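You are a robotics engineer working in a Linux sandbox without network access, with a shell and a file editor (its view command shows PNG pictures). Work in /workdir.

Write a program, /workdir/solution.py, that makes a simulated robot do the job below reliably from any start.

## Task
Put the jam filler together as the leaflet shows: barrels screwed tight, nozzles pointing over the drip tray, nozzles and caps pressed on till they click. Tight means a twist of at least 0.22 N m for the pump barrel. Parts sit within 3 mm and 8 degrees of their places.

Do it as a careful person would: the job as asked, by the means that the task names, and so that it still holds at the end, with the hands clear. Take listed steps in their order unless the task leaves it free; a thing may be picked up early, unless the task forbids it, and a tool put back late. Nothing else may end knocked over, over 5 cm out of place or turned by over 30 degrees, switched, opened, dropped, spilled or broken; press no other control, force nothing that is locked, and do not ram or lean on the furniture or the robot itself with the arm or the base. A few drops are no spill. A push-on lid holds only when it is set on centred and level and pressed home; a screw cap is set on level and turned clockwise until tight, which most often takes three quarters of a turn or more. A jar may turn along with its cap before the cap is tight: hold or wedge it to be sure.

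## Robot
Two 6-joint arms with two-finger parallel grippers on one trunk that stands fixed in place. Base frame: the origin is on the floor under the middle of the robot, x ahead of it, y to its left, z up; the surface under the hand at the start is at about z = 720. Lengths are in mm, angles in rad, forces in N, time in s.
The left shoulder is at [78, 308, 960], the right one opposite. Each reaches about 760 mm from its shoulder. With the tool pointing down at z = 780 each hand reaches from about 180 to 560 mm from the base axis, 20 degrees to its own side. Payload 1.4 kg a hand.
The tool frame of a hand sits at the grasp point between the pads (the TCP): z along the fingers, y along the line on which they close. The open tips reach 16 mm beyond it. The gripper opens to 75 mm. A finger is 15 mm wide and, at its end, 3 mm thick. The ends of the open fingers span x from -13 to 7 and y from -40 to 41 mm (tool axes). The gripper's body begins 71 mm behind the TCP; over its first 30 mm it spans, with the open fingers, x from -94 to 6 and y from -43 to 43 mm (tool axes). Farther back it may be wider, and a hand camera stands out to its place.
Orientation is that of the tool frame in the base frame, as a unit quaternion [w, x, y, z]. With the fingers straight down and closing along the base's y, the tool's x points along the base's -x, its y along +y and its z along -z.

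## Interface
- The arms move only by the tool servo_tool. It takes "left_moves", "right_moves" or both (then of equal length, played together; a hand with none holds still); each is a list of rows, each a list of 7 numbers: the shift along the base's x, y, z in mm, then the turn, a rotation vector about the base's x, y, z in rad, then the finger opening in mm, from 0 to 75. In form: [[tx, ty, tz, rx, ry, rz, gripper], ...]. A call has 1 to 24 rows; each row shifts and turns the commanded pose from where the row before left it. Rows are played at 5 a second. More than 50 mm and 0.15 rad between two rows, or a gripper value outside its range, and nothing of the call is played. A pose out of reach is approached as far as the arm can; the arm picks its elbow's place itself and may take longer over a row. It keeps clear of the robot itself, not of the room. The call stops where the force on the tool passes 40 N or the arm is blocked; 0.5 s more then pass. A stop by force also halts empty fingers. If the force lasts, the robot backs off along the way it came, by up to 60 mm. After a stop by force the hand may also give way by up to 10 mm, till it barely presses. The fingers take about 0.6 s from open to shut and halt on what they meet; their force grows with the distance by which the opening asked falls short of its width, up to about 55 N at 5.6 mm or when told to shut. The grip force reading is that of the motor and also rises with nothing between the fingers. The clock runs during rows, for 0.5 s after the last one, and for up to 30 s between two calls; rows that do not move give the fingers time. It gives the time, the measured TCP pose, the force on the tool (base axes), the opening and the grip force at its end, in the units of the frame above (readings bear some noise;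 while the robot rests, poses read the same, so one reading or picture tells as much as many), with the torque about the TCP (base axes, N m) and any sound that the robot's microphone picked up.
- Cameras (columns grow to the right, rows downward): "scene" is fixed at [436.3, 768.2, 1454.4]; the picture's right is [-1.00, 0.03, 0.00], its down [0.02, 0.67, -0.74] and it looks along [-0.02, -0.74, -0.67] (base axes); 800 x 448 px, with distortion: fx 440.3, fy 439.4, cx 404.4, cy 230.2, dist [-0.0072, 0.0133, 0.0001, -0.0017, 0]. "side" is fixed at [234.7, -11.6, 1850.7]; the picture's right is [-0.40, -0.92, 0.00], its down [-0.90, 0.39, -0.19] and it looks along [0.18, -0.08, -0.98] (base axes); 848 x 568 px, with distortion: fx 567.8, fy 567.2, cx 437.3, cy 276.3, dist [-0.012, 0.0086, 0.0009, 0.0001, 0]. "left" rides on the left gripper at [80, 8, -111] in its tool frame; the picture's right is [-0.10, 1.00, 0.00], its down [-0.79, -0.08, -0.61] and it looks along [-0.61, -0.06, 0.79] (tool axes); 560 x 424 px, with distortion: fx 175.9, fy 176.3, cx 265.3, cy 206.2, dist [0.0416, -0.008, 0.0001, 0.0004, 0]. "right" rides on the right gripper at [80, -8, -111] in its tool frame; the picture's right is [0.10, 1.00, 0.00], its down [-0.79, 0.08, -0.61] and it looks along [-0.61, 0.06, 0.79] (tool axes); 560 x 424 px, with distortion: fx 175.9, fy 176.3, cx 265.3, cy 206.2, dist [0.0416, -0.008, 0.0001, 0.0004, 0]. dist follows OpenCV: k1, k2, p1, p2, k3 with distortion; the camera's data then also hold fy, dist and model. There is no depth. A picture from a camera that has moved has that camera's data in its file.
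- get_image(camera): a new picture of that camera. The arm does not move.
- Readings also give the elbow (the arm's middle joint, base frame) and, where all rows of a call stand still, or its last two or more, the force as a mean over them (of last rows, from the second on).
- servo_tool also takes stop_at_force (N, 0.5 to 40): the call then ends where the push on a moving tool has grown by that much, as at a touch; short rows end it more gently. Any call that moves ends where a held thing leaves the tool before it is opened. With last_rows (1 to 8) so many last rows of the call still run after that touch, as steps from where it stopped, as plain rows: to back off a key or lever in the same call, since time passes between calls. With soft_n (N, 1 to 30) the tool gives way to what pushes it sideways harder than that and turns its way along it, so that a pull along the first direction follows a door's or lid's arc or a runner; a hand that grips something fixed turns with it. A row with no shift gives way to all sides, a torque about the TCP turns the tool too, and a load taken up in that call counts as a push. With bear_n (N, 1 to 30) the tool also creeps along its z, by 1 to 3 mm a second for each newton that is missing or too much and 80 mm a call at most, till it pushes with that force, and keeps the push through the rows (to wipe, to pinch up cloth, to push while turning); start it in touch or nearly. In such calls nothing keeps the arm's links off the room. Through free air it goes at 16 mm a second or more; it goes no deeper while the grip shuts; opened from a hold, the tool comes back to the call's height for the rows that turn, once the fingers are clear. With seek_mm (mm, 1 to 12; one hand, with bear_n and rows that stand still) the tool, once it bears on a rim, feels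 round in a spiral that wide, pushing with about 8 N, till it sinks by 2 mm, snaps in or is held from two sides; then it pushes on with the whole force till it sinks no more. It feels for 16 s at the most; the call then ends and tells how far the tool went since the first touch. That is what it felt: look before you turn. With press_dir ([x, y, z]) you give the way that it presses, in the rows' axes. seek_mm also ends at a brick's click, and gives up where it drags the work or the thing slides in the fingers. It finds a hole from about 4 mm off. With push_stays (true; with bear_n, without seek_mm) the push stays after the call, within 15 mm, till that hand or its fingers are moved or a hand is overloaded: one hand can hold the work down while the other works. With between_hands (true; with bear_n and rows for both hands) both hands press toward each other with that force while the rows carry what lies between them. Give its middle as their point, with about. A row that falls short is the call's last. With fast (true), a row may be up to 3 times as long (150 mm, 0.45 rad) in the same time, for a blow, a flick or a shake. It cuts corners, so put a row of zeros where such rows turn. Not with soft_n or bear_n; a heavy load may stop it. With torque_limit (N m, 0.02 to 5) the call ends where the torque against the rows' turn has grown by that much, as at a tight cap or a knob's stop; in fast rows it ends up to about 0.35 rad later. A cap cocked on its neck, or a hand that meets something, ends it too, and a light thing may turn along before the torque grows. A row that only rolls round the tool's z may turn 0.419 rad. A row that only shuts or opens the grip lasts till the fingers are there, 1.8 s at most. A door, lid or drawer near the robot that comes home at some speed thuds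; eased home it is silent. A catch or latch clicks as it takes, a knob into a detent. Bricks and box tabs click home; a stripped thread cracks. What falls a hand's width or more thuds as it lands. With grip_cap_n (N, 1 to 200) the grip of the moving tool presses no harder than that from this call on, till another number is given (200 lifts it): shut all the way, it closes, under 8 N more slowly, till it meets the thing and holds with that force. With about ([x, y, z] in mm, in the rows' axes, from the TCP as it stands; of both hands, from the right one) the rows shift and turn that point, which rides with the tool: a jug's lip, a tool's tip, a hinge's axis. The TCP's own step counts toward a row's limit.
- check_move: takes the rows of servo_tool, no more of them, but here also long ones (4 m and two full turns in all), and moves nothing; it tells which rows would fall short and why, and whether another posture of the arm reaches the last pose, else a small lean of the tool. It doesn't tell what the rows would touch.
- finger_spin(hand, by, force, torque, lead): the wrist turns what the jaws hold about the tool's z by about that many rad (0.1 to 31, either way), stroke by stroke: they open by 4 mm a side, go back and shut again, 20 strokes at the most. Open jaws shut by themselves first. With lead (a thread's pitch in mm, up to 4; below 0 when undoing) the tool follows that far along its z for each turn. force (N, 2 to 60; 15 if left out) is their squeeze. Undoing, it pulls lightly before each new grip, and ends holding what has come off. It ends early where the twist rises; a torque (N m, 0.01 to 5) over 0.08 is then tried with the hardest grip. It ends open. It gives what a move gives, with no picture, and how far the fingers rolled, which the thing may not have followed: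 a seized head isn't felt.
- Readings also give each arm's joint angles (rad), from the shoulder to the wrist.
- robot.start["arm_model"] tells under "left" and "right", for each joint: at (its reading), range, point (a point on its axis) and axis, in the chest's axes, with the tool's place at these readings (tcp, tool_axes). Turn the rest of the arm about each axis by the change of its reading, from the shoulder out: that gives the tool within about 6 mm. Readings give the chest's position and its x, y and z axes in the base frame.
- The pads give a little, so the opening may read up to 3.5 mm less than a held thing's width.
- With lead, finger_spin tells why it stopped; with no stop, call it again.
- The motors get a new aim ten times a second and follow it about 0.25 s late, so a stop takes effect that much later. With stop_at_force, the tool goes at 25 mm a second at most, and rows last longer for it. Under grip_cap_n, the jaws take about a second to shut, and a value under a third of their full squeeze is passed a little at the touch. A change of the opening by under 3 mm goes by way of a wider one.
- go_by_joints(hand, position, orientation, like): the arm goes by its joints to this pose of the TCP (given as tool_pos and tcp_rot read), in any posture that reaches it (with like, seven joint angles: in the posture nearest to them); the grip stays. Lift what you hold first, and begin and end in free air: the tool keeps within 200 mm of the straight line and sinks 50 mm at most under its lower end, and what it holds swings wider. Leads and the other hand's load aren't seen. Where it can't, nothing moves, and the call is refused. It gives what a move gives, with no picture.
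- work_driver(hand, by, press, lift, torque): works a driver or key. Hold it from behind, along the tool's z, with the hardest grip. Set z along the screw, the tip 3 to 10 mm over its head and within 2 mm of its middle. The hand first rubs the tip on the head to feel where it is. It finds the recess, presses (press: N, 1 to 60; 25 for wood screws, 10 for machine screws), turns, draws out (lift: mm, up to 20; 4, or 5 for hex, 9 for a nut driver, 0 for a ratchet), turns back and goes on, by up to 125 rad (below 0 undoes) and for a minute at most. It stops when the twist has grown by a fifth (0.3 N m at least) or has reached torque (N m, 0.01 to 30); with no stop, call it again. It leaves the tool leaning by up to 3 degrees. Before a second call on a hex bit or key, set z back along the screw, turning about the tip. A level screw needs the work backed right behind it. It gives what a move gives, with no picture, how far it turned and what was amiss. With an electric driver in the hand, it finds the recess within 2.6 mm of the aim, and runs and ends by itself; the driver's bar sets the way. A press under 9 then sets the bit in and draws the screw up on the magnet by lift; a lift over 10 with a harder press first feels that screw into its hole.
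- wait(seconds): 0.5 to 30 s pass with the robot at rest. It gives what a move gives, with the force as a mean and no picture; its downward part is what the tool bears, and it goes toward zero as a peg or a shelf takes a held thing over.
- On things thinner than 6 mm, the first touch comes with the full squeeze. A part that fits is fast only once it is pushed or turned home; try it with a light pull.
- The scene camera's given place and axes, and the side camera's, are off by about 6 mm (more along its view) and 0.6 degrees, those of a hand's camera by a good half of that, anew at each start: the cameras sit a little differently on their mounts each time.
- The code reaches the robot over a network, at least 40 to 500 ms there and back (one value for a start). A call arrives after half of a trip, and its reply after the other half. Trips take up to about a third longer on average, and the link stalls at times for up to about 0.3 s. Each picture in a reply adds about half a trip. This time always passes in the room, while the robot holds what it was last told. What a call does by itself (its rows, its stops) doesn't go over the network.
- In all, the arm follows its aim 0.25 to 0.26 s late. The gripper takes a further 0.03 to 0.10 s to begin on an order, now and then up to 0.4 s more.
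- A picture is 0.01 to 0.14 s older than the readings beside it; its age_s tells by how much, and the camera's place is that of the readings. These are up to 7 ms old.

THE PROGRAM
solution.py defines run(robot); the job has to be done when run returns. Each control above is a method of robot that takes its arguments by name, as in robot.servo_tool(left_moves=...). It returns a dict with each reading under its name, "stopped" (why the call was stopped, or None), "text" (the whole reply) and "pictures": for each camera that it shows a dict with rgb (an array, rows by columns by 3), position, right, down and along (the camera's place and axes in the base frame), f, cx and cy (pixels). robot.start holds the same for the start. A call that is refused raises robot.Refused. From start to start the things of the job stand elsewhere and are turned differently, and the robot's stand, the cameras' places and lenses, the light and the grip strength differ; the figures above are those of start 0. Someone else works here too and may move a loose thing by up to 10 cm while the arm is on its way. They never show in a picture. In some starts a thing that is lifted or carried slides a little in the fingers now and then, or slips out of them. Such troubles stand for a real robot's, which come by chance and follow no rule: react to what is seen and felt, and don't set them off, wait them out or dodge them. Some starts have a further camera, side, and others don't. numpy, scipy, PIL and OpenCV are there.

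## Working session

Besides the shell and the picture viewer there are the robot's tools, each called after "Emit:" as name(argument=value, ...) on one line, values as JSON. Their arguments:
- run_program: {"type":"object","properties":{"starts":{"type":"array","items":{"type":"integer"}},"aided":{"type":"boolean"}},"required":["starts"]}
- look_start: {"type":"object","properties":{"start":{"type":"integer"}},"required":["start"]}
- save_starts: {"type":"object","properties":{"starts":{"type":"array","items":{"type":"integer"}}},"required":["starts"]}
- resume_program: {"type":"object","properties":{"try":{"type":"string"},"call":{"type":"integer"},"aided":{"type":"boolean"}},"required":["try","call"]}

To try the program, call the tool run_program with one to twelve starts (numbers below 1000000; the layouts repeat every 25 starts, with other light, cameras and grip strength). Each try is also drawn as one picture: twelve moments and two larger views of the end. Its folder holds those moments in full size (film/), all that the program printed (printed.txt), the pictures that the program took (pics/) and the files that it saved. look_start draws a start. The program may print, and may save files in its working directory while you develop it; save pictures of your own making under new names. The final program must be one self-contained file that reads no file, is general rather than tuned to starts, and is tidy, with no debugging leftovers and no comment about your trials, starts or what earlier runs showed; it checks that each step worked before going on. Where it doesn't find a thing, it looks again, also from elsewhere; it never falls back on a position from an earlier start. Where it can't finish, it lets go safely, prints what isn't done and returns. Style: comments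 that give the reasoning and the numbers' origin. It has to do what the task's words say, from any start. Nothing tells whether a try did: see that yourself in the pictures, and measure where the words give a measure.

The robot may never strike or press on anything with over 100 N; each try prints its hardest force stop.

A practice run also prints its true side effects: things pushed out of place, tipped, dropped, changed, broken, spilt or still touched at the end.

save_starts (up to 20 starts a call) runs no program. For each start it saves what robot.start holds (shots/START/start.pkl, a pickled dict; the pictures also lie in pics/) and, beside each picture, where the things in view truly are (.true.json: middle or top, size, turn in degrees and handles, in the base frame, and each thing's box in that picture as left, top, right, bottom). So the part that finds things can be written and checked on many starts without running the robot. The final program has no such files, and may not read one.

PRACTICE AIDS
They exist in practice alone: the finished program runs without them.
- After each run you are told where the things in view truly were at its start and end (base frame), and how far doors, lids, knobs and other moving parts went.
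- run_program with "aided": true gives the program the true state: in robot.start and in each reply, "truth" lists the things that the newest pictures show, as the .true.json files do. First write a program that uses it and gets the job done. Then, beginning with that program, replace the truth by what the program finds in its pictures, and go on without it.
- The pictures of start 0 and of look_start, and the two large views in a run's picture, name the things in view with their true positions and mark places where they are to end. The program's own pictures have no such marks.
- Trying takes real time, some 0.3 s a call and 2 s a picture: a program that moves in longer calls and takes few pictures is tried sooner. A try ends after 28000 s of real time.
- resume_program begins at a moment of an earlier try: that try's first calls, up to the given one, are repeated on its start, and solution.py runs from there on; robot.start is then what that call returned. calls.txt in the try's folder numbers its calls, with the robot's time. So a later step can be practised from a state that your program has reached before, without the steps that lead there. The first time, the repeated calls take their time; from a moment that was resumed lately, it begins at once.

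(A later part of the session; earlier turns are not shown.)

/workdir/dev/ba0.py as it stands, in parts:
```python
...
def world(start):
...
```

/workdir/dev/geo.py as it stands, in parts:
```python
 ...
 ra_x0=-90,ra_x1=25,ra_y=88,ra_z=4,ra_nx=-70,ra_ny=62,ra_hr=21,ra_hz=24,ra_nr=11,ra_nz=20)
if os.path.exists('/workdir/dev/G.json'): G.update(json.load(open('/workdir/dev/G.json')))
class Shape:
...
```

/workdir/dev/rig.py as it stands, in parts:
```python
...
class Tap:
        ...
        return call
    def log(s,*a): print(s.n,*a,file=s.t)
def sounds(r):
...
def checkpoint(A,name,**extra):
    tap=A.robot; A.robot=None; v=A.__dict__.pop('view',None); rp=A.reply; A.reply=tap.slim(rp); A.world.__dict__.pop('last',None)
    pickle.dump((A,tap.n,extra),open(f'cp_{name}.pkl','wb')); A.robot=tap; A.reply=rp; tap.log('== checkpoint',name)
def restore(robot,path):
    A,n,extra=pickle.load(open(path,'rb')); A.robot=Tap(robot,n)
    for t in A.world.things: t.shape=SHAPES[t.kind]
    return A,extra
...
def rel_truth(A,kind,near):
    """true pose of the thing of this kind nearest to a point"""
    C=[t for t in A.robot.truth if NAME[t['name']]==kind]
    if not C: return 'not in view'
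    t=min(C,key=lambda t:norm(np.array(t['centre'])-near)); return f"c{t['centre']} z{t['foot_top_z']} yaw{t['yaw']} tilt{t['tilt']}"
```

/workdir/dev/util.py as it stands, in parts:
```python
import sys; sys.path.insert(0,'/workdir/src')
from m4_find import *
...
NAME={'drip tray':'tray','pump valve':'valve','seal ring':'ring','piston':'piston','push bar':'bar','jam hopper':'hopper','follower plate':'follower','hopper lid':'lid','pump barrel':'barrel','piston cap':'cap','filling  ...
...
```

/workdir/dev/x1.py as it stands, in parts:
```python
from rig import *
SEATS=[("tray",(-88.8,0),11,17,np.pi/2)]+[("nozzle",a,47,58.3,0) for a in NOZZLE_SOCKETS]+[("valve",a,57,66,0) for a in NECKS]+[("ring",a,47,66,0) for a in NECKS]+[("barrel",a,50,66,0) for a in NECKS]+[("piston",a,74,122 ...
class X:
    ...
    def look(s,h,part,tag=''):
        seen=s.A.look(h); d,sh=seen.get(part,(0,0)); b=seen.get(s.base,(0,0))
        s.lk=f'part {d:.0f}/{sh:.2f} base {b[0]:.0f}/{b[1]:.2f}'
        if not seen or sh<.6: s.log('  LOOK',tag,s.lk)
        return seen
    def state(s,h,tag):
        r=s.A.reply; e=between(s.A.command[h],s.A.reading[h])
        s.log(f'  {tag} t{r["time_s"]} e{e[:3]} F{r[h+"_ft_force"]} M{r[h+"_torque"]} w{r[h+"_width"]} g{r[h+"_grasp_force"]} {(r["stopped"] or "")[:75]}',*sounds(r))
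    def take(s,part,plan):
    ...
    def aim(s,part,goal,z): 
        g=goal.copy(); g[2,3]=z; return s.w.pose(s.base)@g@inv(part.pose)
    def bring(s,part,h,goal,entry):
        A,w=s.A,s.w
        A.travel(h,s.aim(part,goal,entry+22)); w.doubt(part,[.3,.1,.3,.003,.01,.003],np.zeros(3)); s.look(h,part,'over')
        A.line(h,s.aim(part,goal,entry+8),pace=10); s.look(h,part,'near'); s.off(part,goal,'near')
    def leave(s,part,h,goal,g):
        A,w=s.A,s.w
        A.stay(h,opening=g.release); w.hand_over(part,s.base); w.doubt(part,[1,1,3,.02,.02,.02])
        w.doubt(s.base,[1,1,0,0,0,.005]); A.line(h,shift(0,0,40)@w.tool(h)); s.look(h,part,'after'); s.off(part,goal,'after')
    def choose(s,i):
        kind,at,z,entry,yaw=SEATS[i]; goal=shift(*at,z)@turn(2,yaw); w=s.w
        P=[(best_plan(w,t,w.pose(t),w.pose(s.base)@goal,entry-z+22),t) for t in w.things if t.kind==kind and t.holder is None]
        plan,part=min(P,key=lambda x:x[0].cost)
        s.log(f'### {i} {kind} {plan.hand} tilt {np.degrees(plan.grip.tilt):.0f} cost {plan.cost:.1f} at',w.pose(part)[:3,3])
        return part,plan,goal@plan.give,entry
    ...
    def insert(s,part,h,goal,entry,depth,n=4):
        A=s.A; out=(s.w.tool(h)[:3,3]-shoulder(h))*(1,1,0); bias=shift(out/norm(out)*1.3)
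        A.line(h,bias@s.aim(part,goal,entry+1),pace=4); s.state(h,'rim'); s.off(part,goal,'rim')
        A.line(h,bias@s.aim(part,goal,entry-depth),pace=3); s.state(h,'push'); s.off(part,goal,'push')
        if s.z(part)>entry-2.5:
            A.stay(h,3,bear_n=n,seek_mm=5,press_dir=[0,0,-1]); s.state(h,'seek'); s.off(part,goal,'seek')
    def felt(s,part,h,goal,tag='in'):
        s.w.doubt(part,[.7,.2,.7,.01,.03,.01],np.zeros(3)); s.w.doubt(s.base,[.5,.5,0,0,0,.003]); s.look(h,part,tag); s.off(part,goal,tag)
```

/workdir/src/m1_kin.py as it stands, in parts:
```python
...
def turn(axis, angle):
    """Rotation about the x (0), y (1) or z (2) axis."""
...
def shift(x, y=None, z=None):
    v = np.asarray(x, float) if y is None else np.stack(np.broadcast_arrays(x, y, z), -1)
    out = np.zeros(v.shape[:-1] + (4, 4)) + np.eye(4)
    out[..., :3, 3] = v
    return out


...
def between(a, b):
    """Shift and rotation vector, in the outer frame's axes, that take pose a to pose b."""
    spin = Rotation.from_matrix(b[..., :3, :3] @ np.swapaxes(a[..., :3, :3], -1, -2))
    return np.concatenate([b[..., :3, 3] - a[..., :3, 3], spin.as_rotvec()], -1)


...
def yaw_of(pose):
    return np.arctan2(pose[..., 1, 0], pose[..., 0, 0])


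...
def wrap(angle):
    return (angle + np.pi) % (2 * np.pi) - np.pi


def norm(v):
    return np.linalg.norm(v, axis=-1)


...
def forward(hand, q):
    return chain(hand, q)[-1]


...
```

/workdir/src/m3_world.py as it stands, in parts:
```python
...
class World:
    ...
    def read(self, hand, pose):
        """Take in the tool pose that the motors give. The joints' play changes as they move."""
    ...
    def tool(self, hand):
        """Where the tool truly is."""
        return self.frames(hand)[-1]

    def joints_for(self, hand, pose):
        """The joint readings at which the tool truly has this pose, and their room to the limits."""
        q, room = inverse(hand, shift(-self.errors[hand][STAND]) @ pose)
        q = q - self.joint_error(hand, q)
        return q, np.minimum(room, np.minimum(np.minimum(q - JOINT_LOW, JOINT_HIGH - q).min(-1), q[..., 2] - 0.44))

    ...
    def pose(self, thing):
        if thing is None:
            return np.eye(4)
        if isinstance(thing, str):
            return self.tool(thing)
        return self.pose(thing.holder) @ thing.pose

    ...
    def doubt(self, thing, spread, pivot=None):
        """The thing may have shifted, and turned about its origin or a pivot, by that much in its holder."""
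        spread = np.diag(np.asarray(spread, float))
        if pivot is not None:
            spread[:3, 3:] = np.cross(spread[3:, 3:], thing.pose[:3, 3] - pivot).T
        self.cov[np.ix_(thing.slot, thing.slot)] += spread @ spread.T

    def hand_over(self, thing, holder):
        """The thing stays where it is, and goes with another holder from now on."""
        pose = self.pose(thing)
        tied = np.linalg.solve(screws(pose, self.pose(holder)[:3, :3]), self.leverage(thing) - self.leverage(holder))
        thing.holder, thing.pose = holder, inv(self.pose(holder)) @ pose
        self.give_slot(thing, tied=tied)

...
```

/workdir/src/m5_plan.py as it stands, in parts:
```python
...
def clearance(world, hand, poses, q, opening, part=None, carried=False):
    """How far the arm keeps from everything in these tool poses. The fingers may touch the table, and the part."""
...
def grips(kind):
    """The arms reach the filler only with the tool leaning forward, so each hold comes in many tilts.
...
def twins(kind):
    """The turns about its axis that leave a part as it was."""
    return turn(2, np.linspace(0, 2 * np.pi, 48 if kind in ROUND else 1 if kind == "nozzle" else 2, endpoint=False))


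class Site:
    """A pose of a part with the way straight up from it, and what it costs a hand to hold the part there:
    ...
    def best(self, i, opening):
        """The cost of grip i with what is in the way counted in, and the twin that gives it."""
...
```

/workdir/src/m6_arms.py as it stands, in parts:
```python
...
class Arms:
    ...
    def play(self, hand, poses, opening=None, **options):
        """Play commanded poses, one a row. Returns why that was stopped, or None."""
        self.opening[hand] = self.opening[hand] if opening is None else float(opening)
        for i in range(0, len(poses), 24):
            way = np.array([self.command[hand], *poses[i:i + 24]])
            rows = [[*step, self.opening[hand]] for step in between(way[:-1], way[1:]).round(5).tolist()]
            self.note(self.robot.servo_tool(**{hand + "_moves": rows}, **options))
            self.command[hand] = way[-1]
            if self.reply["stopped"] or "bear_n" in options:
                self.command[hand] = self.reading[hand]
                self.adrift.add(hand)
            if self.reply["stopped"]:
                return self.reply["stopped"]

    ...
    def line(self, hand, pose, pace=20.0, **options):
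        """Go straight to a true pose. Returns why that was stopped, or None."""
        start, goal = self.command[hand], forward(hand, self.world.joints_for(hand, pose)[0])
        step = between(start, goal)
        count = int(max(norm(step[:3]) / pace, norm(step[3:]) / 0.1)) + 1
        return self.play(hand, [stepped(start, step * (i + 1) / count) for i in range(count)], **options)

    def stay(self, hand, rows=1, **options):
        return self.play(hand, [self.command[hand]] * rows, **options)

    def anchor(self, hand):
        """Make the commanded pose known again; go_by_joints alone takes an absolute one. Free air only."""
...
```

```bash
cd /workdir; cat $(ls -d runs/* | tail -1)/log.txt | cut -c1-220
```

```text
76 ### 3 valve left tilt 45 cost 7.5 at [650.8 127.3 719.8]
84   grasp err [-4.6  0.9  3.7] [-0.5  0.1  0.3]
87   w 12.0 in hand change [-0.4 -0.   0.3] [-0.1 -0.5  0.1] model lean 0.4 z758.9 c[648.0, 125.0, 769.0] z[758.0, 780.0] yaw144.0 tilt1
91   near off[-2.2  2.7 18.4] rot[0.2 0.  1.1] z75.4 part 21/0.82 base 105/0.77 | truth c[513.0, 14.0, 806.0] z[795.0, 817.0] yaw114.0 tilt1
91 == checkpoint 3a
92   rim t147.8 e[0.3 2.3 1.4] F[-4.2, 2.1, -0.5] M[0.01, 0.01, 0.02] w12.0 g55.1 
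92   rim off[ 1.4  1.7 11.3] rot[ 0.1 -0.2  0.6] z68.3 part 21/0.82 base 105/0.77 | truth c[516.0, 12.0, 799.0] z[789.0, 810.0] yaw114.0 tilt2
93   push t149.2 e[-1.6  1.6  2.8] F[0.0, 0.3, 0.1] M[-0.02, 0.0, 0.03] w12.0 g54.6 
93   push off[-0.7  0.9  1.7] rot[-0.1  0.1  0.5] z58.7 part 21/0.82 base 105/0.77 | truth c[514.0, 11.0, 790.0] z[780.0, 801.0] yaw113.0 tilt1
94   in off[-1.  -0.1  2.6] rot[-0.4  0.1  0.5] z59.6 part 14/0.83 base 90/0.81 | truth c[514.0, 11.0, 790.0] z[780.0, 801.0] yaw113.0 tilt1
97   LOOK after part 13/0.47 base 116/0.86
97   after off[-1.9  1.6 -5.8] rot[-0.4  0.4  0.4] z51.2 part 13/0.47 base 116/0.86 | truth c[515.0, 11.0, 775.0] z[765.0, 785.0] yaw113.0 tilt0
97 == checkpoint 3b
97 ### 4 valve left tilt 45 cost 6.9 at [653.4  60.7 719.7]
101   LOOK near part 0/0.00 base 0/0.00
103   grasp err [-4.  -0.6  3.2] [ 0.   0.1 -0.3]
106   w 12.4 in hand change [-0.2 -0.1  0.3] [-0.1 -0.7  0. ] model lean 0.9 z762.0 c[651.0, 59.0, 772.0] z[761.0, 782.0] yaw75.0 tilt1
110   LOOK near part 22/0.48 base 118/0.70
110   near off[-4.2  2.8 16.4] rot[ 0.5 -0.2  0.3] z73.4 part 22/0.48 base 118/0.70 | truth c[509.0, -106.0, 804.0] z[794.0, 815.0] yaw59.0 tilt2
110 == checkpoint 4a
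111   rim t170.0 e[-4.7  3.2 -1.2] F[-4.3, 2.9, 0.4] M[0.04, 0.03, -0.01] w12.4 g55.1 
111   rim off[-3.9  2.9  8.9] rot[0.7 0.1 0.3] z65.9 part 22/0.48 base 118/0.70 | truth c[509.0, -106.0, 797.0] z[786.0, 808.0] yaw59.0 tilt3
112   push t171.5 e[-0.3  0.5  4.9] F[0.0, 0.4, 2.3] M[0.05, -0.03, 0.01] w12.4 g55.5 
112   push off[ 1.  -0.2  3.7] rot[-0.2 -0.9  0.4] z60.7 part 22/0.48 base 118/0.70 | truth c[514.0, -109.0, 792.0] z[782.0, 803.0] yaw59.0 tilt2
113   in off[ 1.6 -1.6  4.1] rot[-0.6 -1.4  0.2] z61.1 part 14/0.88 base 96/0.78 | truth c[514.0, -109.0, 792.0] z[782.0, 803.0] yaw59.0 tilt2
116   LOOK after part 17/0.35 base 104/0.83
116   after off[ 1.8 -0.4 -1.1] rot[-0.6 -1.   0.2] z55.9 part 17/0.35 base 104/0.83 | truth c[514.0, -111.0, 775.0] z[765.0, 785.0] yaw58.0 tilt0
116 == checkpoint 4b
116 ### 5 ring left tilt 15 cost 4.4 at [562.1 221.3 719.8]
122   grasp err [-3.2  0.2  2.3] [-0.2  0.1  0.2]
125   w 44.4 in hand change [-0.9 -0.1  0.4] [-0.  -0.2  0. ] model lean 0.2 z761.0 c[559.0, 221.0, 765.0] z[761.0, 769.0] yaw20.0 tilt0
129   near off[-4.6  1.2 28.4] rot[ 0.4 -0.1  0.6] z75.4 part 54/0.91 base 88/0.63 | truth c[510.0, 11.0, 800.0] z[796.0, 804.0] yaw-7.0 tilt1
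129 == checkpoint 5a
130   rim t193.6 e[-3.4  1.2  1.3] F[0.3, -0.4, 0.9] M[0.03, 0.0, 0.06] w44.4 g55.0 
130   rim off[-2.4  0.8 21.1] rot[ 0.3 -0.2  0.6] z68.1 part 54/0.91 base 88/0.63 | truth c[512.0, 10.0, 793.0] z[789.0, 798.0] yaw-7.0 tilt1
131   push t195.1 e[-3.3  1.4  8.4] F[1.4, -0.8, 12.6] M[-0.12, -0.12, 0.03] w44.4 g55.0 
131   push off[-2.2  0.9 17.2] rot[ 0.  -0.3  0.6] z64.2 part 54/0.91 base 88/0.63 | truth c[512.0, 10.0, 791.0] z[787.0, 795.0] yaw-7.0 tilt1
132   seek t202.8 e[0. 0. 0.] F[0.0, 0.5, 1.4] M[-0.02, -0.08, -0.06] w44.4 g55.5 stopped in row 3 (left hand): it sank and bears again, or is held from two  the left went: [3.4, 0.6, -21.5]
132   seek off[ 0.7  0.5 -2.8] rot[0.5 1.  0.3] z44.2 part 54/0.91 base 88/0.63 | truth c[515.0, 11.0, 769.0] z[765.0, 774.0] yaw-7.0 tilt1
133   down t203.7 e[ 0.  -0.2  1.6] F[4.2, -1.0, 6.6] M[0.03, 0.17, -0.02] w44.4 g54.8 
134   in off[ 0.5  0.7 -2.6] rot[-0.2 -0.   0.3] z44.4 part 33/0.90 base 96/0.56 | truth c[515.0, 11.0, 769.0] z[765.0, 774.0] yaw-7.0 tilt1
137   after off[ 0.3  0.9 -2.2] rot[-0.   0.3  0.2] z44.8 part 42/0.82 base 99/0.72 | truth c[515.0, 11.0, 769.0] z[765.0, 773.0] yaw-7.0 tilt0
137 == checkpoint 5b
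137 ### 6 ring left tilt 35 cost 5.1 at [641.8 222.4 719.4]
144   grasp err [-2.3 -1.2  2.6] [-0.1  0.7 -0.5]
147   w 43.7 in hand change [ 0.3 -0.1  0.6] [-0.  -0.4  0. ] model lean 0.5 z759.6 c[642.0, 221.0, 764.0] z[760.0, 768.0] yaw-46.0 tilt0
151   near off[ 0.1  3.7 28.8] rot[0.7 0.2 0.7] z75.8 part 49/0.91 base 116/0.80 | truth c[515.0, -106.0, 801.0] z[796.0, 805.0] yaw-82.0 tilt1
151 == checkpoint 6a
152   rim t226.1 e[0.4 2.5 2.6] F[-2.8, 4.3, 0.2] M[0.02, 0.05, 0.03] w43.7 g54.6 
152   rim off[ 1.2  1.9 22.4] rot[0.6 0.2 0.5] z69.4 part 49/0.91 base 116/0.80 | truth c[515.0, -108.0, 795.0] z[790.0, 799.0] yaw-83.0 tilt1
153   push t227.6 e[0.1 1.4 3.8] F[0.0, 0.5, 1.4] M[0.07, 0.01, 0.02] w43.7 g54.8 
153   push off[ 0.9  0.8 12.6] rot[0.6 0.2 0.5] z59.6 part 49/0.91 base 116/0.80 | truth c[515.0, -109.0, 785.0] z[781.0, 790.0] yaw-83.0 tilt1
154   down t229.0 e[0.6 1.4 2.9] F[-0.4, -1.1, 0.3] M[0.03, 0.01, 0.03] w43.7 g55.4 
155   in off[ 0.7  0.2 -1. ] rot[ 0.2 -0.   0.5] z46.0 part 11/0.73 base 96/0.75 | truth c[515.0, -109.0, 771.0] z[767.0, 775.0] yaw-83.0 tilt1
158   after off[-0.   0.7 -2.5] rot[-0.4  0.1  0.4] z44.5 part 28/0.89 base 121/0.81 | truth c[515.0, -109.0, 769.0] z[765.0, 773.0] yaw-83.0 tilt0
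158 == checkpoint 6b
158 ### 7 barrel left tilt 20 cost 0.3 at [346.3 245.8 720.4]
164   grasp err [-3.2 -2.3 -1.3] [-0.3  1.   0.2]
167   LOOK held part 58/0.59 base 34/0.78
167   w 39.8 in hand change [-0.3  0.3 -1.7] [-0.4 -1.6  0.1] model lean 1.5 z764.3 c[345.0, 244.0, 797.0] z[762.0, 832.0] yaw-29.0 tilt0
171   near off[-4.   2.9 21.8] rot[0.9 0.7 0.5] z71.8 part 59/0.70 base 67/0.72 | truth c[512.0, 11.0, 825.0] z[789.0, 862.0] yaw-52.0 tilt3
171 == checkpoint 7a
172   rim t250.9 e[-2.4  1.8  0.5] F[2.2, -0.4, 5.2] M[-0.03, -0.03, 0.05] w39.8 g54.6 
172   rim off[-1.7  1.7 17.5] rot[0.6 0.3 0.4] z67.5 part 59/0.70 base 67/0.72 | truth c[514.0, 10.0, 823.0] z[787.0, 859.0] yaw-52.0 tilt2
173   push t252.4 e[-2.5  3.1  9.2] F[-0.1, 0.5, 14.2] M[0.01, -0.05, 0.01] w39.8 g55.1 
173   push off[-1.6  2.8 15.2] rot[0.5 0.2 0.5] z65.2 part 59/0.70 base 67/0.72 | truth c[514.0, 10.0, 823.0] z[787.0, 859.0] yaw-52.0 tilt2
174   seek t254.9 e[0. 0. 0.] F[0.5, -0.4, 1.5] M[-0.02, -0.03, 0.03] w39.8 g55.4 stopped in row 3 (left hand): it sank and bears again, or is held from two  the left went: [0.9, 0.3, -5.5]
174   seek off[-0.4  3.8 11.9] rot[0.6 0.4 0.5] z61.9 part 59/0.70 base 67/0.72 | truth c[515.0, 10.0, 817.0] z[782.0, 852.0] yaw-52.0 tilt0
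175   in off[ 0.3  0.7 13.3] rot[-1.1 -2.1  0.4] z63.3 part 60/0.67 base 62/0.76 | truth c[515.0, 10.0, 817.0] z[782.0, 852.0] yaw-52.0 tilt0
175 == checkpoint 7c
```

```bash
cd /workdir; cat >> dev/x1.py <<'E'
    def sweep(s,part,h,pose):
        ways=grips('barrel'); site=Site(s.w,h,part,pose,5,ways); out=[]
        hd=np.array([wrap(yaw_of(pose@t)) for t in twins('barrel')]); order=np.argsort(hd)
        for i,g in enumerate(ways):
            ok=site.costs[i]<3.2
            if ok.any():
                gap=np.full(48,-1.); gap[ok]=clearance(s.w,h,site.poses[0,i,ok],site.q[0,i,ok],g.release,part); ok&=gap>1
            if ok.any(): out.append((round(np.degrees(g.tilt)),''.join('#' if o else '.' for o in ok[order])))
        return out
E
cat > solution.py <<'E'
import sys; sys.path[:0]=['/workdir/src','/workdir/dev']
from x1 import *
def run(robot):
    A,E=restore(robot,'/workdir/runs/010_start0/cp_7c.pkl'); base=E['base']; x=X(A,base); part,plan,goal=E['part'],E['plan'],E['goal']; h=plan.hand; w=A.world; g=plan.grip
    axis=lambda z: w.pose(base)@shift(goal[0,3],goal[1,3],z)
    for hh in HANDS:
        for l in x.sweep(part,hh,axis(60)): x.log(hh,l)
    x.lk=''
    A.stay(h,opening=g.release+6); w.hand_over(part,base); w.put(part,base,shift(goal[0,3],goal[1,3],62),[.3,.3,1,.005,.005,.01])
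    at=lambda hd: axis(part.pose[2,3])@turn(2,hd)@g.pose
    hd=yaw_of(goal); x.log('heading',np.degrees(hd))
    hi,lo=np.radians(5),np.radians(-65)
    def arc(a,b,**k): return A.play(h,[forward(h,w.joints_for(h,at(t))[0]) for t in np.linspace(a,b,int(abs(b-a)/.09)+2)[1:]],**k)
    def tr(): return rel_truth(A,'barrel',axis(90)[:3,3])+' tray '+rel_truth(A,'tray',axis(90)[:3,3])
    for k in range(9):
        arc(hd,hi); A.anchor(h); w.doubt(part,[0,0,.7,0,0,0]); w.doubt(base,[.5,.5,0,0,0,.004]); x.look(h,part); x.log('stroke',k,x.lk,'z %.1f'%part.pose[2,3],tr())
        A.line(h,at(hi)); A.stay(h,opening=0,grip_cap_n=8); x.state(h,'grip'); hd=hi
        for t in (np.radians(-30),lo):
            st=arc(hd,t); hd=t; x.state(h,'turned'); x.log('   ',tr())
        A.stay(h,opening=g.release+6); checkpoint(A,f'k{k}',**E)
E
```

```text
(no output)
```

Emit:
resume_program(try="010_start0", call=175, aided=true)

```text
start 0: the program ran to its end; ended at 368 s after 65 calls; force stops 0; side effects: none; picture: runs/011_start0/film.png
truly, at the start (base frame, mm): drip tray middle [428.0, -446.0, 729.0], turned 161.0 degrees; pump valve middle [651.0, 127.0, 730.0], turned 143.0 degrees; seal ring middle [562.0, 221.0, 724.0], turned 20.0 degrees; piston middle [477.0, 92.0, 769.0], turned -19.0 degrees; pump valve middle [653.0, 61.0, 730.0], turned 76.0 degrees; seal ring middle [642.0, 222.0, 724.0], turned -45.0 degrees; piston middle [580.0, 140.0, 769.0], turned 22.0 degrees; push bar middle [349.0, -51.0, 732.0], turned -97.0 degrees; jam hopper middle [643.0, -284.0, 787.0], turned -77.0 degrees; follower plate middle [419.0, -278.0, 750.0], turned 171.0 degrees; hopper lid middle [578.0, 357.0, 736.0], turned -137.0 degrees; pump barrel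 middle [674.0, -129.0, 755.0], turned -10.0 degrees; piston cap middle [410.0, 259.0, 731.0], turned -8.0 degrees; filling nozzle middle [531.0, -253.0, 747.0], turned -77.0 degrees; pump barrel middle [347.0, 246.0, 755.0], turned -29.0 degrees; piston cap middle [340.0, -274.0, 731.0], turned 107.0 degrees
truly, at the end (base frame, mm): drip tray middle [425.0, -49.0, 740.0], turned -89.0 degrees; pump valve middle [515.0, 11.0, 775.0], turned 114.0 degrees; seal ring middle [515.0, 11.0, 769.0], turned -7.0 degrees; piston middle [477.0, 92.0, 769.0], turned -19.0 degrees; pump valve middle [515.0, -109.0, 775.0], turned 58.0 degrees; seal ring middle [514.0, -109.0, 769.0], turned -83.0 degrees; piston middle [580.0, 140.0, 769.0], turned 22.0 degrees; push bar middle [349.0, -51.0, 732.0], turned -97.0 degrees; jam hopper middle [643.0, -284.0, 787.0], turned -77.0 degrees; follower plate middle [419.0, -278.0, 750.0], turned 171.0 degrees; hopper lid middle [578.0, 357.0, 736.0], turned -137.0 degrees; pump barrel middle [674.0, -129.0, 755.0], turned -10.0 degrees; piston cap middle [410.0, 259.0, 731.0], turned -8.0 degrees; filling nozzle middle [448.0, -72.0, 784.0], turned -90.0 degrees; pump barrel middle [515.0, 10.0, 813.0], turned 132.0 degrees; piston cap middle [340.0, -274.0, 731.0], turned 107.0 degrees
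```

```bash
cd /workdir; grep -v checkpoint $(ls -d runs/* | tail -1)/log.txt | cut -c1-200
```

```text
175 left (-10, '...##............................##.............')
175 left (-5, '...##............................##.............')
175 left (0, '...#..............................#.............')
175 left (15, '..............##########........................')
175 left (20, '..........##################....................')
175 left (25, '.........####################...................')
175 left (30, '.........####################...................')
175 left (35, '.........####################...................')
175 left (40, '.........#####################..................')
175 left (45, '.........#####################..................')
175 left (50, '.........#####################..................')
175 left (55, '..........####################..................')
175 left (60, '..........##################....................')
175 left (65, '..........##################....................')
176 heading -37.50000000000002
179 stroke 0 part 75/0.70 base 101/0.84 z 61.3 c[515.0, 10.0, 817.0] z[782.0, 852.0] yaw-52.0 tilt0 tray c[425.0, -49.0, 740.0] z[731.0, 749.0] yaw-89.0 tilt0
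181   grip t263.1 e[1.5 0.4 2.1] F[-5.2, 3.5, -0.1] M[0.0, -0.03, -0.01] w41.3 g5.9 
182   turned t265.2 e[ 0.4  1.7 -1.6] F[1.1, -0.1, -0.8] M[-0.02, 0.03, 0.05] w40.0 g5.3 
182     c[515.0, 10.0, 817.0] z[782.0, 852.0] yaw-73.0 tilt0 tray c[425.0, -49.0, 740.0] z[731.0, 749.0] yaw-89.0 tilt0
183   turned t267.2 e[ 0.4  1.7 -0.2] F[-5.0, 2.5, -0.6] M[-0.03, 0.04, 0.05] w40.0 g4.1 
183     c[515.0, 10.0, 817.0] z[782.0, 852.0] yaw-108.0 tilt0 tray c[425.0, -49.0, 740.0] z[731.0, 749.0] yaw-89.0 tilt0
186 stroke 1 part 74/0.64 base 100/0.84 z 60.8 c[515.0, 10.0, 817.0] z[782.0, 852.0] yaw-109.0 tilt0 tray c[425.0, -49.0, 740.0] z[731.0, 749.0] yaw-89.0 tilt0
188   grip t276.2 e[0.9 0.5 1.2] F[-4.3, 3.0, 0.9] M[0.02, -0.02, -0.02] w41.3 g6.2 
189   turned t278.3 e[ 0.2  1.2 -2.3] F[1.3, -0.6, 0.1] M[0.0, 0.03, 0.0] w40.2 g4.5 
189     c[515.0, 10.0, 816.0] z[781.0, 851.0] yaw-133.0 tilt0 tray c[425.0, -49.0, 740.0] z[731.0, 749.0] yaw-89.0 tilt0
190   turned t280.4 e[ 0.2  1.1 -0.2] F[-4.9, 3.6, 0.4] M[-0.02, 0.0, 0.07] w40.2 g4.2 
190     c[515.0, 10.0, 816.0] z[781.0, 851.0] yaw-168.0 tilt0 tray c[425.0, -49.0, 740.0] z[731.0, 749.0] yaw-89.0 tilt0
193 stroke 2 part 74/0.65 base 102/0.81 z 60.2 c[515.0, 10.0, 816.0] z[781.0, 851.0] yaw-169.0 tilt0 tray c[425.0, -49.0, 740.0] z[731.0, 749.0] yaw-89.0 tilt0
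195   grip t288.1 e[-0.6 -0.3 -0.4] F[-4.7, 3.6, -0.6] M[-0.05, -0.03, -0.03] w41.3 g5.5 
196   turned t290.3 e[-0.6  0.8 -2.3] F[-1.2, 0.1, 0.7] M[-0.08, 0.03, 0.08] w40.1 g5.2 
196     c[515.0, 10.0, 816.0] z[781.0, 851.0] yaw167.0 tilt0 tray c[425.0, -49.0, 740.0] z[731.0, 749.0] yaw-89.0 tilt0
197   turned t292.5 e[-0.1  1.8 -1.2] F[-4.7, 3.7, -1.1] M[-0.02, 0.11, 0.09] w40.1 g5.6 
197     c[515.0, 10.0, 816.0] z[781.0, 851.0] yaw132.0 tilt0 tray c[425.0, -49.0, 740.0] z[731.0, 749.0] yaw-89.0 tilt0
200 stroke 3 part 75/0.64 base 101/0.85 z 59.7 c[515.0, 10.0, 816.0] z[781.0, 851.0] yaw131.0 tilt0 tray c[425.0, -49.0, 740.0] z[731.0, 749.0] yaw-89.0 tilt0
202   grip t300.2 e[ 1.2 -0.4  1.1] F[3.9, -2.7, 4.0] M[-0.01, 0.01, -0.05] w41.3 g5.3 
203   turned t302.3 e[ 1.   0.8 -1.6] F[4.3, -2.1, 2.0] M[-0.09, 0.02, 0.06] w39.9 g5.2 
203     c[515.0, 10.0, 815.0] z[780.0, 850.0] yaw107.0 tilt0 tray c[425.0, -49.0, 740.0] z[731.0, 749.0] yaw-89.0 tilt0
204   turned t304.4 e[ 0.7  0.8 -1.3] F[-4.2, 3.6, 0.7] M[-0.02, 0.05, 0.09] w39.9 g5.6 
204     c[515.0, 10.0, 815.0] z[780.0, 850.0] yaw72.0 tilt0 tray c[425.0, -49.0, 740.0] z[731.0, 749.0] yaw-89.0 tilt0
207 stroke 4 part 74/0.65 base 102/0.83 z 59.1 c[515.0, 10.0, 815.0] z[780.0, 850.0] yaw71.0 tilt0 tray c[425.0, -49.0, 740.0] z[731.0, 749.0] yaw-89.0 tilt0
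209   grip t312.2 e[ 0.3 -0.1 -0.2] F[4.6, -2.8, 3.7] M[0.06, 0.06, -0.01] w41.1 g5.9 
210   turned t314.3 e[ 0.6  0.8 -1.1] F[3.9, -2.1, 3.5] M[-0.07, 0.02, 0.08] w41.1 g5.7 
210     c[515.0, 10.0, 815.0] z[780.0, 850.0] yaw38.0 tilt0 tray c[425.0, -49.0, 740.0] z[731.0, 749.0] yaw-89.0 tilt0
211   turned t316.9 e[0.7 0.8 0.4] F[-5.1, 3.0, -0.5] M[-0.08, 0.07, 0.09] w40.1 g4.7 
211     c[515.0, 10.0, 815.0] z[780.0, 850.0] yaw11.0 tilt0 tray c[425.0, -49.0, 740.0] z[731.0, 749.0] yaw-89.0 tilt0
214 stroke 5 part 75/0.64 base 101/0.83 z 58.7 c[515.0, 10.0, 815.0] z[780.0, 850.0] yaw11.0 tilt0 tray c[425.0, -49.0, 740.0] z[731.0, 749.0] yaw-89.0 tilt0
216   grip t325.1 e[-0.2 -0.5  2.1] F[3.0, -2.3, 3.4] M[-0.02, 0.04, -0.04] w41.2 g5.8 
217   turned t327.2 e[-0.6  1.4 -1.3] F[3.0, -2.4, 1.6] M[-0.04, 0.08, 0.09] w40.1 g5.2 
217     c[515.0, 10.0, 814.0] z[779.0, 849.0] yaw-13.0 tilt0 tray c[425.0, -49.0, 740.0] z[731.0, 749.0] yaw-89.0 tilt0
218   turned t329.2 e[-0.2  1.7 -1.1] F[-5.5, 3.5, -0.6] M[-0.04, 0.09, 0.07] w40.1 g4.2 
218     c[515.0, 10.0, 814.0] z[779.0, 849.0] yaw-48.0 tilt0 tray c[425.0, -49.0, 740.0] z[731.0, 749.0] yaw-89.0 tilt0
221 stroke 6 part 74/0.69 base 103/0.82 z 58.2 c[515.0, 10.0, 814.0] z[779.0, 849.0] yaw-49.0 tilt0 tray c[425.0, -49.0, 740.0] z[731.0, 749.0] yaw-89.0 tilt0
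223   grip t337.3 e[-0.2  0.3 -0.9] F[0.2, -0.1, -0.4] M[0.07, 0.07, -0.02] w41.3 g6.6 
224   turned t339.5 e[ 0.6  1.1 -1.4] F[0.2, -0.4, 0.6] M[-0.05, 0.03, 0.08] w41.3 g6.1 
224     c[515.0, 10.0, 814.0] z[779.0, 849.0] yaw-82.0 tilt0 tray c[425.0, -49.0, 740.0] z[731.0, 749.0] yaw-89.0 tilt0
225   turned t341.6 e[0.3 1.1 0.3] F[-3.5, 2.6, 0.0] M[-0.05, 0.09, 0.05] w40.2 g6.5 
225     c[515.0, 10.0, 814.0] z[779.0, 849.0] yaw-108.0 tilt0 tray c[425.0, -49.0, 740.0] z[731.0, 749.0] yaw-89.0 tilt0
228 stroke 7 part 75/0.66 base 101/0.83 z 57.6 c[515.0, 10.0, 814.0] z[779.0, 849.0] yaw-109.0 tilt0 tray c[425.0, -49.0, 740.0] z[731.0, 749.0] yaw-89.0 tilt0
230   grip t349.8 e[-2.1  0.6 -1.7] F[-5.3, 4.4, -5.3] M[0.0, -0.04, -0.06] w41.3 g5.8 
231   turned t351.9 e[-1.7  2.4 -2.2] F[-1.3, 1.2, -2.2] M[-0.08, 0.04, 0.08] w41.2 g4.7 
231     c[515.0, 10.0, 813.0] z[778.0, 848.0] yaw-140.0 tilt0 tray c[425.0, -49.0, 740.0] z[731.0, 749.0] yaw-89.0 tilt0
232   turned t354.1 e[-0.6  1.6 -1.2] F[-0.3, 0.3, -1.6] M[-0.04, 0.1, 0.08] w40.2 g5.0 
232     c[515.0, 10.0, 813.0] z[778.0, 848.0] yaw-168.0 tilt0 tray c[425.0, -49.0, 740.0] z[731.0, 749.0] yaw-89.0 tilt0
235 stroke 8 part 74/0.69 base 103/0.82 z 57.2 c[515.0, 10.0, 813.0] z[778.0, 848.0] yaw-169.0 tilt0 tray c[425.0, -49.0, 740.0] z[731.0, 749.0] yaw-89.0 tilt0
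237   grip t362.4 e[0.6 0.4 0.5] F[2.8, -0.8, 1.5] M[0.08, 0.07, 0.02] w41.1 g6.0 
238   turned t364.4 e[ 1.1  1.2 -0.1] F[4.4, -3.4, 1.6] M[-0.04, 0.08, 0.07] w41.1 g6.6 
238     c[515.0, 10.0, 813.0] z[778.0, 848.0] yaw159.0 tilt0 tray c[425.0, -49.0, 740.0] z[731.0, 749.0] yaw-89.0 tilt0
239   turned t366.5 e[0.9 0.4 0.6] F[-3.5, 2.6, -0.8] M[-0.02, 0.02, 0.04] w40.1 g4.2 
239     c[515.0, 10.0, 813.0] z[778.0, 848.0] yaw133.0 tilt0 tray c[425.0, -49.0, 740.0] z[731.0, 749.0] yaw-89.0 tilt0
```

```bash
cd /workdir; cat > solution.py <<'E'
import sys; sys.path[:0]=['/workdir/src','/workdir/dev']
from x1 import *
def run(robot):
    A,E=restore(robot,'/workdir/runs/011_start0/cp_k8.pkl'); base=E['base']; x=X(A,base); part,plan,goal=E['part'],E['plan'],E['goal']; h=plan.hand; w=A.world; g=plan.grip
    axis=lambda z: w.pose(base)@shift(goal[0,3],goal[1,3],z)
    at=lambda hd: axis(part.pose[2,3])@turn(2,hd)@g.pose
    hd=np.radians(-65); hi,lo=np.radians(15),np.radians(-85)
    def arc(a,b,**k): return A.play(h,[forward(h,w.joints_for(h,at(t))[0]) for t in np.linspace(a,b,int(abs(b-a)/.09)+2)[1:]],**k)
    def T(kind):
        return min([t for t in A.robot.truth if NAME[t['name']]==kind],key=lambda t:norm(np.array(t['centre'])-axis(90)[:3,3]))
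    caps=[8,8,8,8,8,8,8,8,12,16,22,30,40,200]; k=0
    while caps:
        cap=caps.pop(0); k+=1
        arc(hd,hi); A.anchor(h); w.doubt(part,[0,0,.7,0,0,0]); w.doubt(base,[.7,.7,0,0,0,.01]); x.look(h,part); y0=T('barrel')['yaw']
        A.line(h,at(hi)); A.stay(h,3,opening=0,grip_cap_n=cap); hd=hi; out=f'stroke {k} cap {cap} z{part.pose[2,3]:.1f} {x.lk} M0 {A.reply[h+"_torque"][2]} g{A.reply[h+"_grasp_force"]}'
        for t in np.linspace(hi,lo,5)[1:]:
            st=arc(hd,t); hd=t; r=A.reply; out+=f' | {np.degrees(wrap(np.radians(T("barrel")["yaw"]-y0))):.0f} M{r[h+"_torque"][2]} e{np.degrees(between(A.command[h],A.reading[h])[5]):.1f} {r.get("heard","")}{st or ""}'
        x.log(out,T('barrel')['foot_top_z'][0],T('tray')['centre'][:2],T('tray')['yaw'])
        A.stay(h,opening=g.release+6); checkpoint(A,f'k{k}',**E)
        if abs(wrap(np.radians(T("barrel")["yaw"]-y0)))<.3: caps=[c for c in caps if c>8]
E
```

```text
(no output)
```

Emit:
resume_program(try="011_start0", call=240, aided=true)

```text
start 0: the program crashed; ended at 553 s after 98 calls; force stops 0; side effects: filler barrel1 is still touched; picture: runs/012_start0/film.png
truly, at the start (base frame, mm): drip tray middle [428.0, -446.0, 729.0], turned 161.0 degrees; pump valve middle [651.0, 127.0, 730.0], turned 143.0 degrees; seal ring middle [562.0, 221.0, 724.0], turned 20.0 degrees; piston middle [477.0, 92.0, 769.0], turned -19.0 degrees; pump valve middle [653.0, 61.0, 730.0], turned 76.0 degrees; seal ring middle [642.0, 222.0, 724.0], turned -45.0 degrees; piston middle [580.0, 140.0, 769.0], turned 22.0 degrees; push bar middle [349.0, -51.0, 732.0], turned -97.0 degrees; jam hopper middle [643.0, -284.0, 787.0], turned -77.0 degrees; follower plate middle [419.0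, -278.0, 750.0], turned 171.0 degrees; hopper lid middle [578.0, 357.0, 736.0], turned -137.0 degrees; pump barrel middle [674.0, -129.0, 755.0], turned -10.0 degrees; piston cap middle [410.0, 259.0, 731.0], turned -8.0 degrees; filling nozzle middle [531.0, -253.0, 747.0], turned -77.0 degrees; pump barrel middle [347.0, 246.0, 755.0], turned -29.0 degrees; piston cap middle [340.0, -274.0, 731.0], turned 107.0 degrees
truly, at the end (base frame, mm): drip tray middle [425.0, -49.0, 740.0], turned -89.0 degrees; seal ring middle [516.0, 11.0, 769.0], turned -9.0 degrees; piston middle [477.0, 92.0, 769.0], turned -19.0 degrees; pump valve middle [515.0, -109.0, 775.0], turned 58.0 degrees; seal ring middle [514.0, -109.0, 769.0], turned -83.0 degrees; piston middle [580.0, 140.0, 769.0], turned 22.0 degrees; push bar middle [349.0, -51.0, 732.0], turned -97.0 degrees; jam hopper middle [643.0, -284.0, 787.0], turned -77.0 degrees; follower plate middle [419.0, -278.0, 750.0], turned 171.0 degrees; hopper lid middle [578.0, 357.0, 736.0], turned -137.0 degrees; pump barrel middle [674.0, -129.0, 755.0], turned -10.0 degrees; piston cap middle [410.0, 259.0, 731.0], turned -8.0 degrees; filling nozzle middle [448.0, -72.0, 784.0], turned -90.0 degrees; pump barrel middle [515.0, 10.0, 808.0], turned -61.0 degrees; piston cap middle [340.0, -274.0, 731.0], turned 107.0 degrees; filling nozzle middle [448.0, -28.0, 784.0], turned -89.0 degrees
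Traceback (most recent call last):
  File "solution.py", line 17, in run
    st=arc(hd,t); hd=t; r=A.reply; out+=f' | {np.degrees(wrap(np.radians(T("barrel")["yaw"]-y0))):.0f} M{r[h+"_torque"][2]} e{np.degrees(between(A.command[h],A.reading[h])[5]):.1f} {r.get("heard","")}{st or ""}'
  File "solution.py", line 8, in arc
    def arc(a,b,**k): return A.play(h,[forward(h,w.joints_for(h,at(t))[0]) for t in np.linspace(a,b,int(abs(b-a)/.09)+2)[1:]],**k)
                             ~~~~~~^^^^^^^^^^^^^^^^^^^^^^^^^^^^^^^^^^^^^^^^^^^^^^^^^^^^^^^^^^^^^^^^^^^^^^^^^^^^^^^^^^^^^^^^^^^^^^^
  File "/workdir/src/m6_arms.py", line 48, in play
    self.note(self.robot.servo_tool(**{hand + "_moves": rows}, **options))
              ~~~~~~~~~~~~~~~~~~~~~^^^^^^^^^^^^^^^^^^^^^^^^^^^^^^^^^^^^^^
  File "/workdir/dev/rig.py", line 13, in call
    r=getattr(s.r,name)(**k); s.n+=1; pickle.dump((name,k,s.slim(r)),s.f); s.f.flush()
Refused: row 1 steps farther than a row can; nothing moved
```

```bash
cd /workdir; grep -v checkpoint $(ls -d runs/* | tail -1)/log.txt | cut -c1-260
```

```text
248 stroke 1 cap 8 z56.5 part 74/0.77 base 106/0.80 M0 -0.04 g5.9 | -24 M0.09 e1.8  | -50 M0.09 e1.7  | -75 M0.05 e1.9  | -101 M0.05 e1.1  777.0 [425.0, -49.0] -89.0
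257 stroke 2 cap 8 z55.8 part 74/0.74 base 105/0.82 M0 -0.05 g5.5 | -22 M0.03 e1.8  | -40 M0.09 e1.7  | -65 M0.08 e2.0  | -90 M0.04 e1.5  776.0 [425.0, -49.0] -89.0
266 stroke 3 cap 8 z54.8 part 74/0.77 base 104/0.81 M0 -0.06 g6.4 | -15 M0.05 e1.0  | -39 M0.05 e1.9  | -64 M0.1 e1.8  | -89 M0.05 e1.9  775.0 [425.0, -49.0] -89.0
275 stroke 4 cap 8 z54.2 part 74/0.78 base 103/0.81 M0 -0.03 g6.0 | -15 M0.05 e0.9  | -39 M0.07 e1.8  | -64 M0.08 e1.6  | -89 M0.04 e1.7  774.0 [425.0, -49.0] -89.0
284 stroke 5 cap 8 z53.5 part 74/0.72 base 105/0.85 M0 -0.02 g6.5 | -22 M0.06 e1.8  | -47 M0.05 e1.9  | -64 M0.09 e1.8  | -89 M0.07 e1.7  774.0 [425.0, -49.0] -89.0
293 stroke 6 cap 8 z52.8 part 74/0.75 base 103/0.81 M0 0.01 g6.2 | -15 M0.04 e1.0  | -39 M0.1 e1.9  | -64 M0.05 e1.9  | -78 M0.21 e2.6  773.0 [425.0, -49.0] -89.0
302 stroke 7 cap 8 z52.1 part 74/0.71 base 104/0.80 M0 -0.01 g6.0 | -1 M0.06 e2.2  | -1 M0.14 e2.3  | -1 M0.15 e2.7  | -1 M0.2 e2.5  773.0 [425.0, -49.0] -89.0
311 stroke 8 cap 12 z51.9 part 74/0.75 base 104/0.79 M0 0.0 g10.6 | 0 M0.07 e0.8  | -1 M0.18 e2.7  | -1 M0.18 e2.8  | -1 M0.24 e2.7  773.0 [425.0, -49.0] -89.0
320 stroke 9 cap 16 z51.9 part 74/0.73 base 104/0.79 M0 -0.02 g16.9 | 0 M0.12 e2.3  | 0 M0.2 e2.7  | 0 M0.28 e3.2  | -1 M0.29 e2.4  773.0 [425.0, -49.0] -89.0
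329 stroke 10 cap 22 z52.0 part 74/0.75 base 104/0.81 M0 -0.01 g22.1 | 0 M0.13 e2.5  | 0 M0.31 e2.5  | -1 M0.46 e2.8  | -1 M0.47 e2.7  773.0 [425.0, -49.0] -89.0
```

```bash
cd /workdir; cat > dev/calls.py <<'E'
import pickle,sys,glob,numpy as np
def load(run):
    f=open(glob.glob(f'/workdir/runs/{run}*')[0]+'/calls.pkl','rb'); L=[]
    try:
        while 1: L.append(pickle.load(f))
    except Exception: pass
    return L
if __name__=='__main__':
    L=load(sys.argv[1])
    for i in range(int(sys.argv[2]),int(sys.argv[3]) if len(sys.argv)>3 else (0 if int(sys.argv[2])<0 else len(L))):
        n,k,r=L[i]; h='left' if 'left_moves' in k or k.get('hand')=='left' else 'right'
        if n=='get_image': print(i,n,k['camera']); continue
        m=np.array(k.get(h+'_moves',[[0]*7]))
        print(i,n[:5],h[0],len(m),m[:,:6].sum(0).round(1),m[-1,6],{a:b for a,b in k.items() if 'moves' not in a and n=='servo_tool'},'t',r['time_s'],r[h+'_tool_pos'],'F',r[h+'_ft_force'],'M',r[h+'_torque'],'w',r[h+'_width'],r[h+'_grasp_force'],(r['stopped'] or '')[:110],r.get('heard',''))
E
python dev/calls.py 012 -13
```

```text
-13 servo l 3 [0. 0. 0. 0. 0. 0.] 0.0 {'grip_cap_n': 22} t 529.0 [513.3, 1.7, 835.4] F [-4.1, 2.7, -2.0] M [0.01, -0.07, -0.01] w 40.1 22.1  
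-12 servo l 5 [-0.6  1.1  0.5  0.  -0.  -0.4] 0.0 {} t 530.7 [512.8, 3.5, 835.7] F [1.8, -0.6, -4.6] M [0.01, 0.0, 0.13] w 41.2 22.4  
-11 servo l 5 [-0.1  1.4  0.1  0.  -0.  -0.4] 0.0 {} t 532.9 [511.6, 5.1, 835.0] F [-5.6, 2.8, -0.6] M [0.05, -0.04, 0.31] w 41.4 22.8  
-10 servo l 5 [ 0.4  1.6 -0.4  0.  -0.  -0.4] 0.0 {} t 535.1 [512.5, 6.5, 835.6] F [3.2, -2.4, 1.3] M [0.06, 0.03, 0.46] w 41.3 21.4  
-9 servo l 5 [ 0.8  1.4 -0.8  0.  -0.  -0.4] 0.0 {} t 537.3 [514.2, 8.7, 835.8] F [3.6, -2.9, 4.2] M [0.07, -0.06, 0.47] w 41.1 24.7  
-8 servo l 1 [0. 0. 0. 0. 0. 0.] 56.6 {} t 538.8 [513.9, 8.3, 835.8] F [-0.1, -0.1, 0.3] M [0.01, -0.03, -0.07] w 56.9 0.0  
-7 servo l 20 [-0.2 -5.7  0.7 -0.1  0.   1.7] 56.6 {} t 543.6 [514.3, 0.5, 836.4] F [1.7, -1.1, -1.3] M [-0.06, 0.01, 0.0] w 56.9 0.0  
-6 get_image left
-5 servo l 1 [ 0.2  0.2  0.4 -0.  -0.  -0. ] 56.6 {} t 544.9 [514.7, 0.5, 836.6] F [-4.1, 3.3, 0.0] M [-0.04, -0.03, -0.04] w 56.9 0.0  
-4 servo l 3 [0. 0. 0. 0. 0. 0.] 0.0 {'grip_cap_n': 30} t 547.2 [515.8, 1.8, 838.0] F [5.2, -3.0, 4.4] M [0.27, 0.29, 0.0] w 39.7 27.6  
-3 servo l 5 [-0.7  1.1  0.5  0.  -0.  -0.4] 0.0 {} t 548.9 [521.5, 0.4, 838.5] F [1.8, -1.4, -0.1] M [0.04, -0.03, 0.14] w 40.2 29.0  
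-2 servo l 5 [-0.2  1.5 -0.   0.  -0.  -0.4] 0.0 {} t 551.1 [527.6, -5.1, 840.0] F [7.2, -5.3, 1.1] M [0.1, 0.07, 0.21] w 36.3 25.2  
-1 servo l 5 [ 0.3  1.6 -0.4  0.  -0.  -0.4] 0.0 {} t 553.0 [529.4, -18.6, 847.8] F [3.5, -2.8, 3.1] M [-0.1, 0.13, -0.04] w 7.9 0.0 stopped in row 5 (left hand): the held thing left the tool; the commanded pose is now the measured one 
```

```bash
cd /workdir; python - <<'E'
s=open('src/m6_arms.py').read()
s=s.replace('''        for i in range(0, len(poses), 24):
            way = np.array([self.command[hand], *poses[i:i + 24]])
''','''        for i in range(0, len(poses), 24):
            way = np.array([self.command[hand], *poses[i:i + 24]])
            before = self.reading[hand], self.reply["time_s"], hand in self.adrift  #DEV
''')
s=s.replace('''            self.command[hand] = way[-1]
''','''            self.command[hand] = way[-1]
            self.robot.moved(hand, way, before, self.reading[hand], self.reply, options)  #DEV
''')
open('src/m6_arms.py','w').write(s)
s=open('dev/rig.py').read()
s=s.replace("    def log(s,*a)","""    def moved(s,h,way,before,read,r,opt):
        with open('moves.pkl','ab') as f: pickle.dump((s.n,h,way,before,read,r['time_s'],r[h+'_ft_force'],r['stopped'],opt,r[h+'_width']),f)
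    def log(s,*a)""")
open('dev/rig.py','w').write(s)
s=open('dev/x1.py').read()
s=s.replace('("barrel",a,50,66,0)','("barrel",a,60,66,0)').replace('("piston",a,74,122,0)','("piston",a,70,122,0)')
s+='''    def screw(s,part,h,goal,g):
        A,w,base=s.A,s.w,s.base
        axis=lambda z: w.pose(base)@shift(goal[0,3],goal[1,3],z)
        A.stay(h,opening=g.release+6); w.put(part,base,shift(goal[0,3],goal[1,3],61.5),[.3,.3,1,.005,.005,.01])
        ways=grips('barrel'); site=Site(w,h,part,axis(58),6,ways); best=(0,)
        hd=np.array([wrap(yaw_of(t)) for t in twins('barrel')]); order=np.argsort(hd)
        for i,gg in enumerate(ways):
            ok=site.costs[i]<2.5
            if not ok.any() or abs(gg.tilt-g.tilt)>.3: continue
            gap=np.full(48,-1.); gap[ok]=clearance(w,h,site.poses[0,i,ok],site.q[0,i,ok],gg.release+6,part); ok=(ok&(gap>3))[order]
            for run in np.split(np.arange(48),np.flatnonzero(~ok)):
                run=run[ok[run]]
                if len(run) and min(len(run),17)-2*abs(gg.tilt)>best[0]: best=(min(len(run),17)-2*abs(gg.tilt),gg,hd[order][run[0]],hd[order][run[-1]])
        _,g2,lo,hi=best; s.log('strokes tilt',np.degrees([g2.tilt,lo,hi])); now=yaw_of(goal)
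        at=lambda t: axis(part.pose[2,3])@turn(2,t)@shift(2,0,0)@g2.pose
        def arc(a,b,**k): return A.play(h,[forward(h,w.joints_for(h,at(t))[0]) for t in np.linspace(a,b,int(abs(b-a)/.12)+2)[1:]],**k)
        def T(kind): return min([t for t in A.robot.truth if NAME[t['name']]==kind],key=lambda t:norm(np.array(t['centre'])-axis(90)[:3,3]))
        A.line(h,at(now)); stops=0
        for k in range(16):
            arc(now,hi); A.anchor(h); w.doubt(part,[0,0,1,0,0,0]); w.doubt(base,[.7,.7,0,0,0,.01]); s.look(h,part); y0=T('barrel')['yaw']
            A.line(h,at(hi)); A.stay(h,3,opening=0,grip_cap_n=22); M0=A.reply[h+'_torque'][2]
            st=arc(hi,lo,torque_limit=.25); r=A.reply; now=yaw_of(inv(axis(0))@w.tool(h)@inv(g2.pose))
            s.log(f'stroke {k} z{part.pose[2,3]:.1f} {s.lk} hand {np.degrees(now-hi):.0f} barrel {np.degrees(wrap(np.radians(T("barrel")["yaw"]-y0))):.0f} M{M0}>{r[h+"_torque"][2]} off{between(at(now),w.tool(h))[:3]}',(st or '')[:70],r.get('heard',''),T('barrel')['foot_top_z'][0],T('tray')['centre'][:2],T('tray')['yaw'])
            A.stay(h,opening=g.release+6); A.line(h,at(now)); stops=stops+1 if st else 0
            if stops==2: break
        A.line(h,shift(0,0,40)@w.tool(h),grip_cap_n=200)
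'''
open('dev/x1.py','w').write(s)
E
cat > solution.py <<'E'
import sys; sys.path[:0]=['/workdir/src','/workdir/dev']
from x1 import *
def run(robot):
    A,E=restore(robot,'/workdir/runs/012_start0/cp_k10.pkl'); base=E['base']; x=X(A,base)
    A.line('left',shift(0,0,45)@A.world.tool('left'),grip_cap_n=200)
    for i in range(8,12):
        part,plan,goal,entry=x.choose(i); h=plan.hand
        x.take(part,plan); x.bring(part,h,goal,entry); checkpoint(A,f'{i}a',base=base,part=part,plan=plan,goal=goal,entry=entry)
        if part.kind=='bar': break
        x.insert(part,h,goal,entry,9)
        if part.kind=='barrel':
            x.screw(part,h,goal,plan.grip)
        else:
            A.line(h,x.aim(part,goal,66),pace=5,stop_at_force=6); x.state(h,'down'); x.felt(part,h,goal)
            x.leave(part,h,goal,plan.grip)
            T=part.pose; [setattr(s_,'x',0) for s_ in ()]
            SEATS[11]=("bar",(0,0),T[2,3]+74.6,T[2,3]+98,np.pi/2)
        checkpoint(A,f'{i}b',base=base)
E
```

```text
(no output)
```

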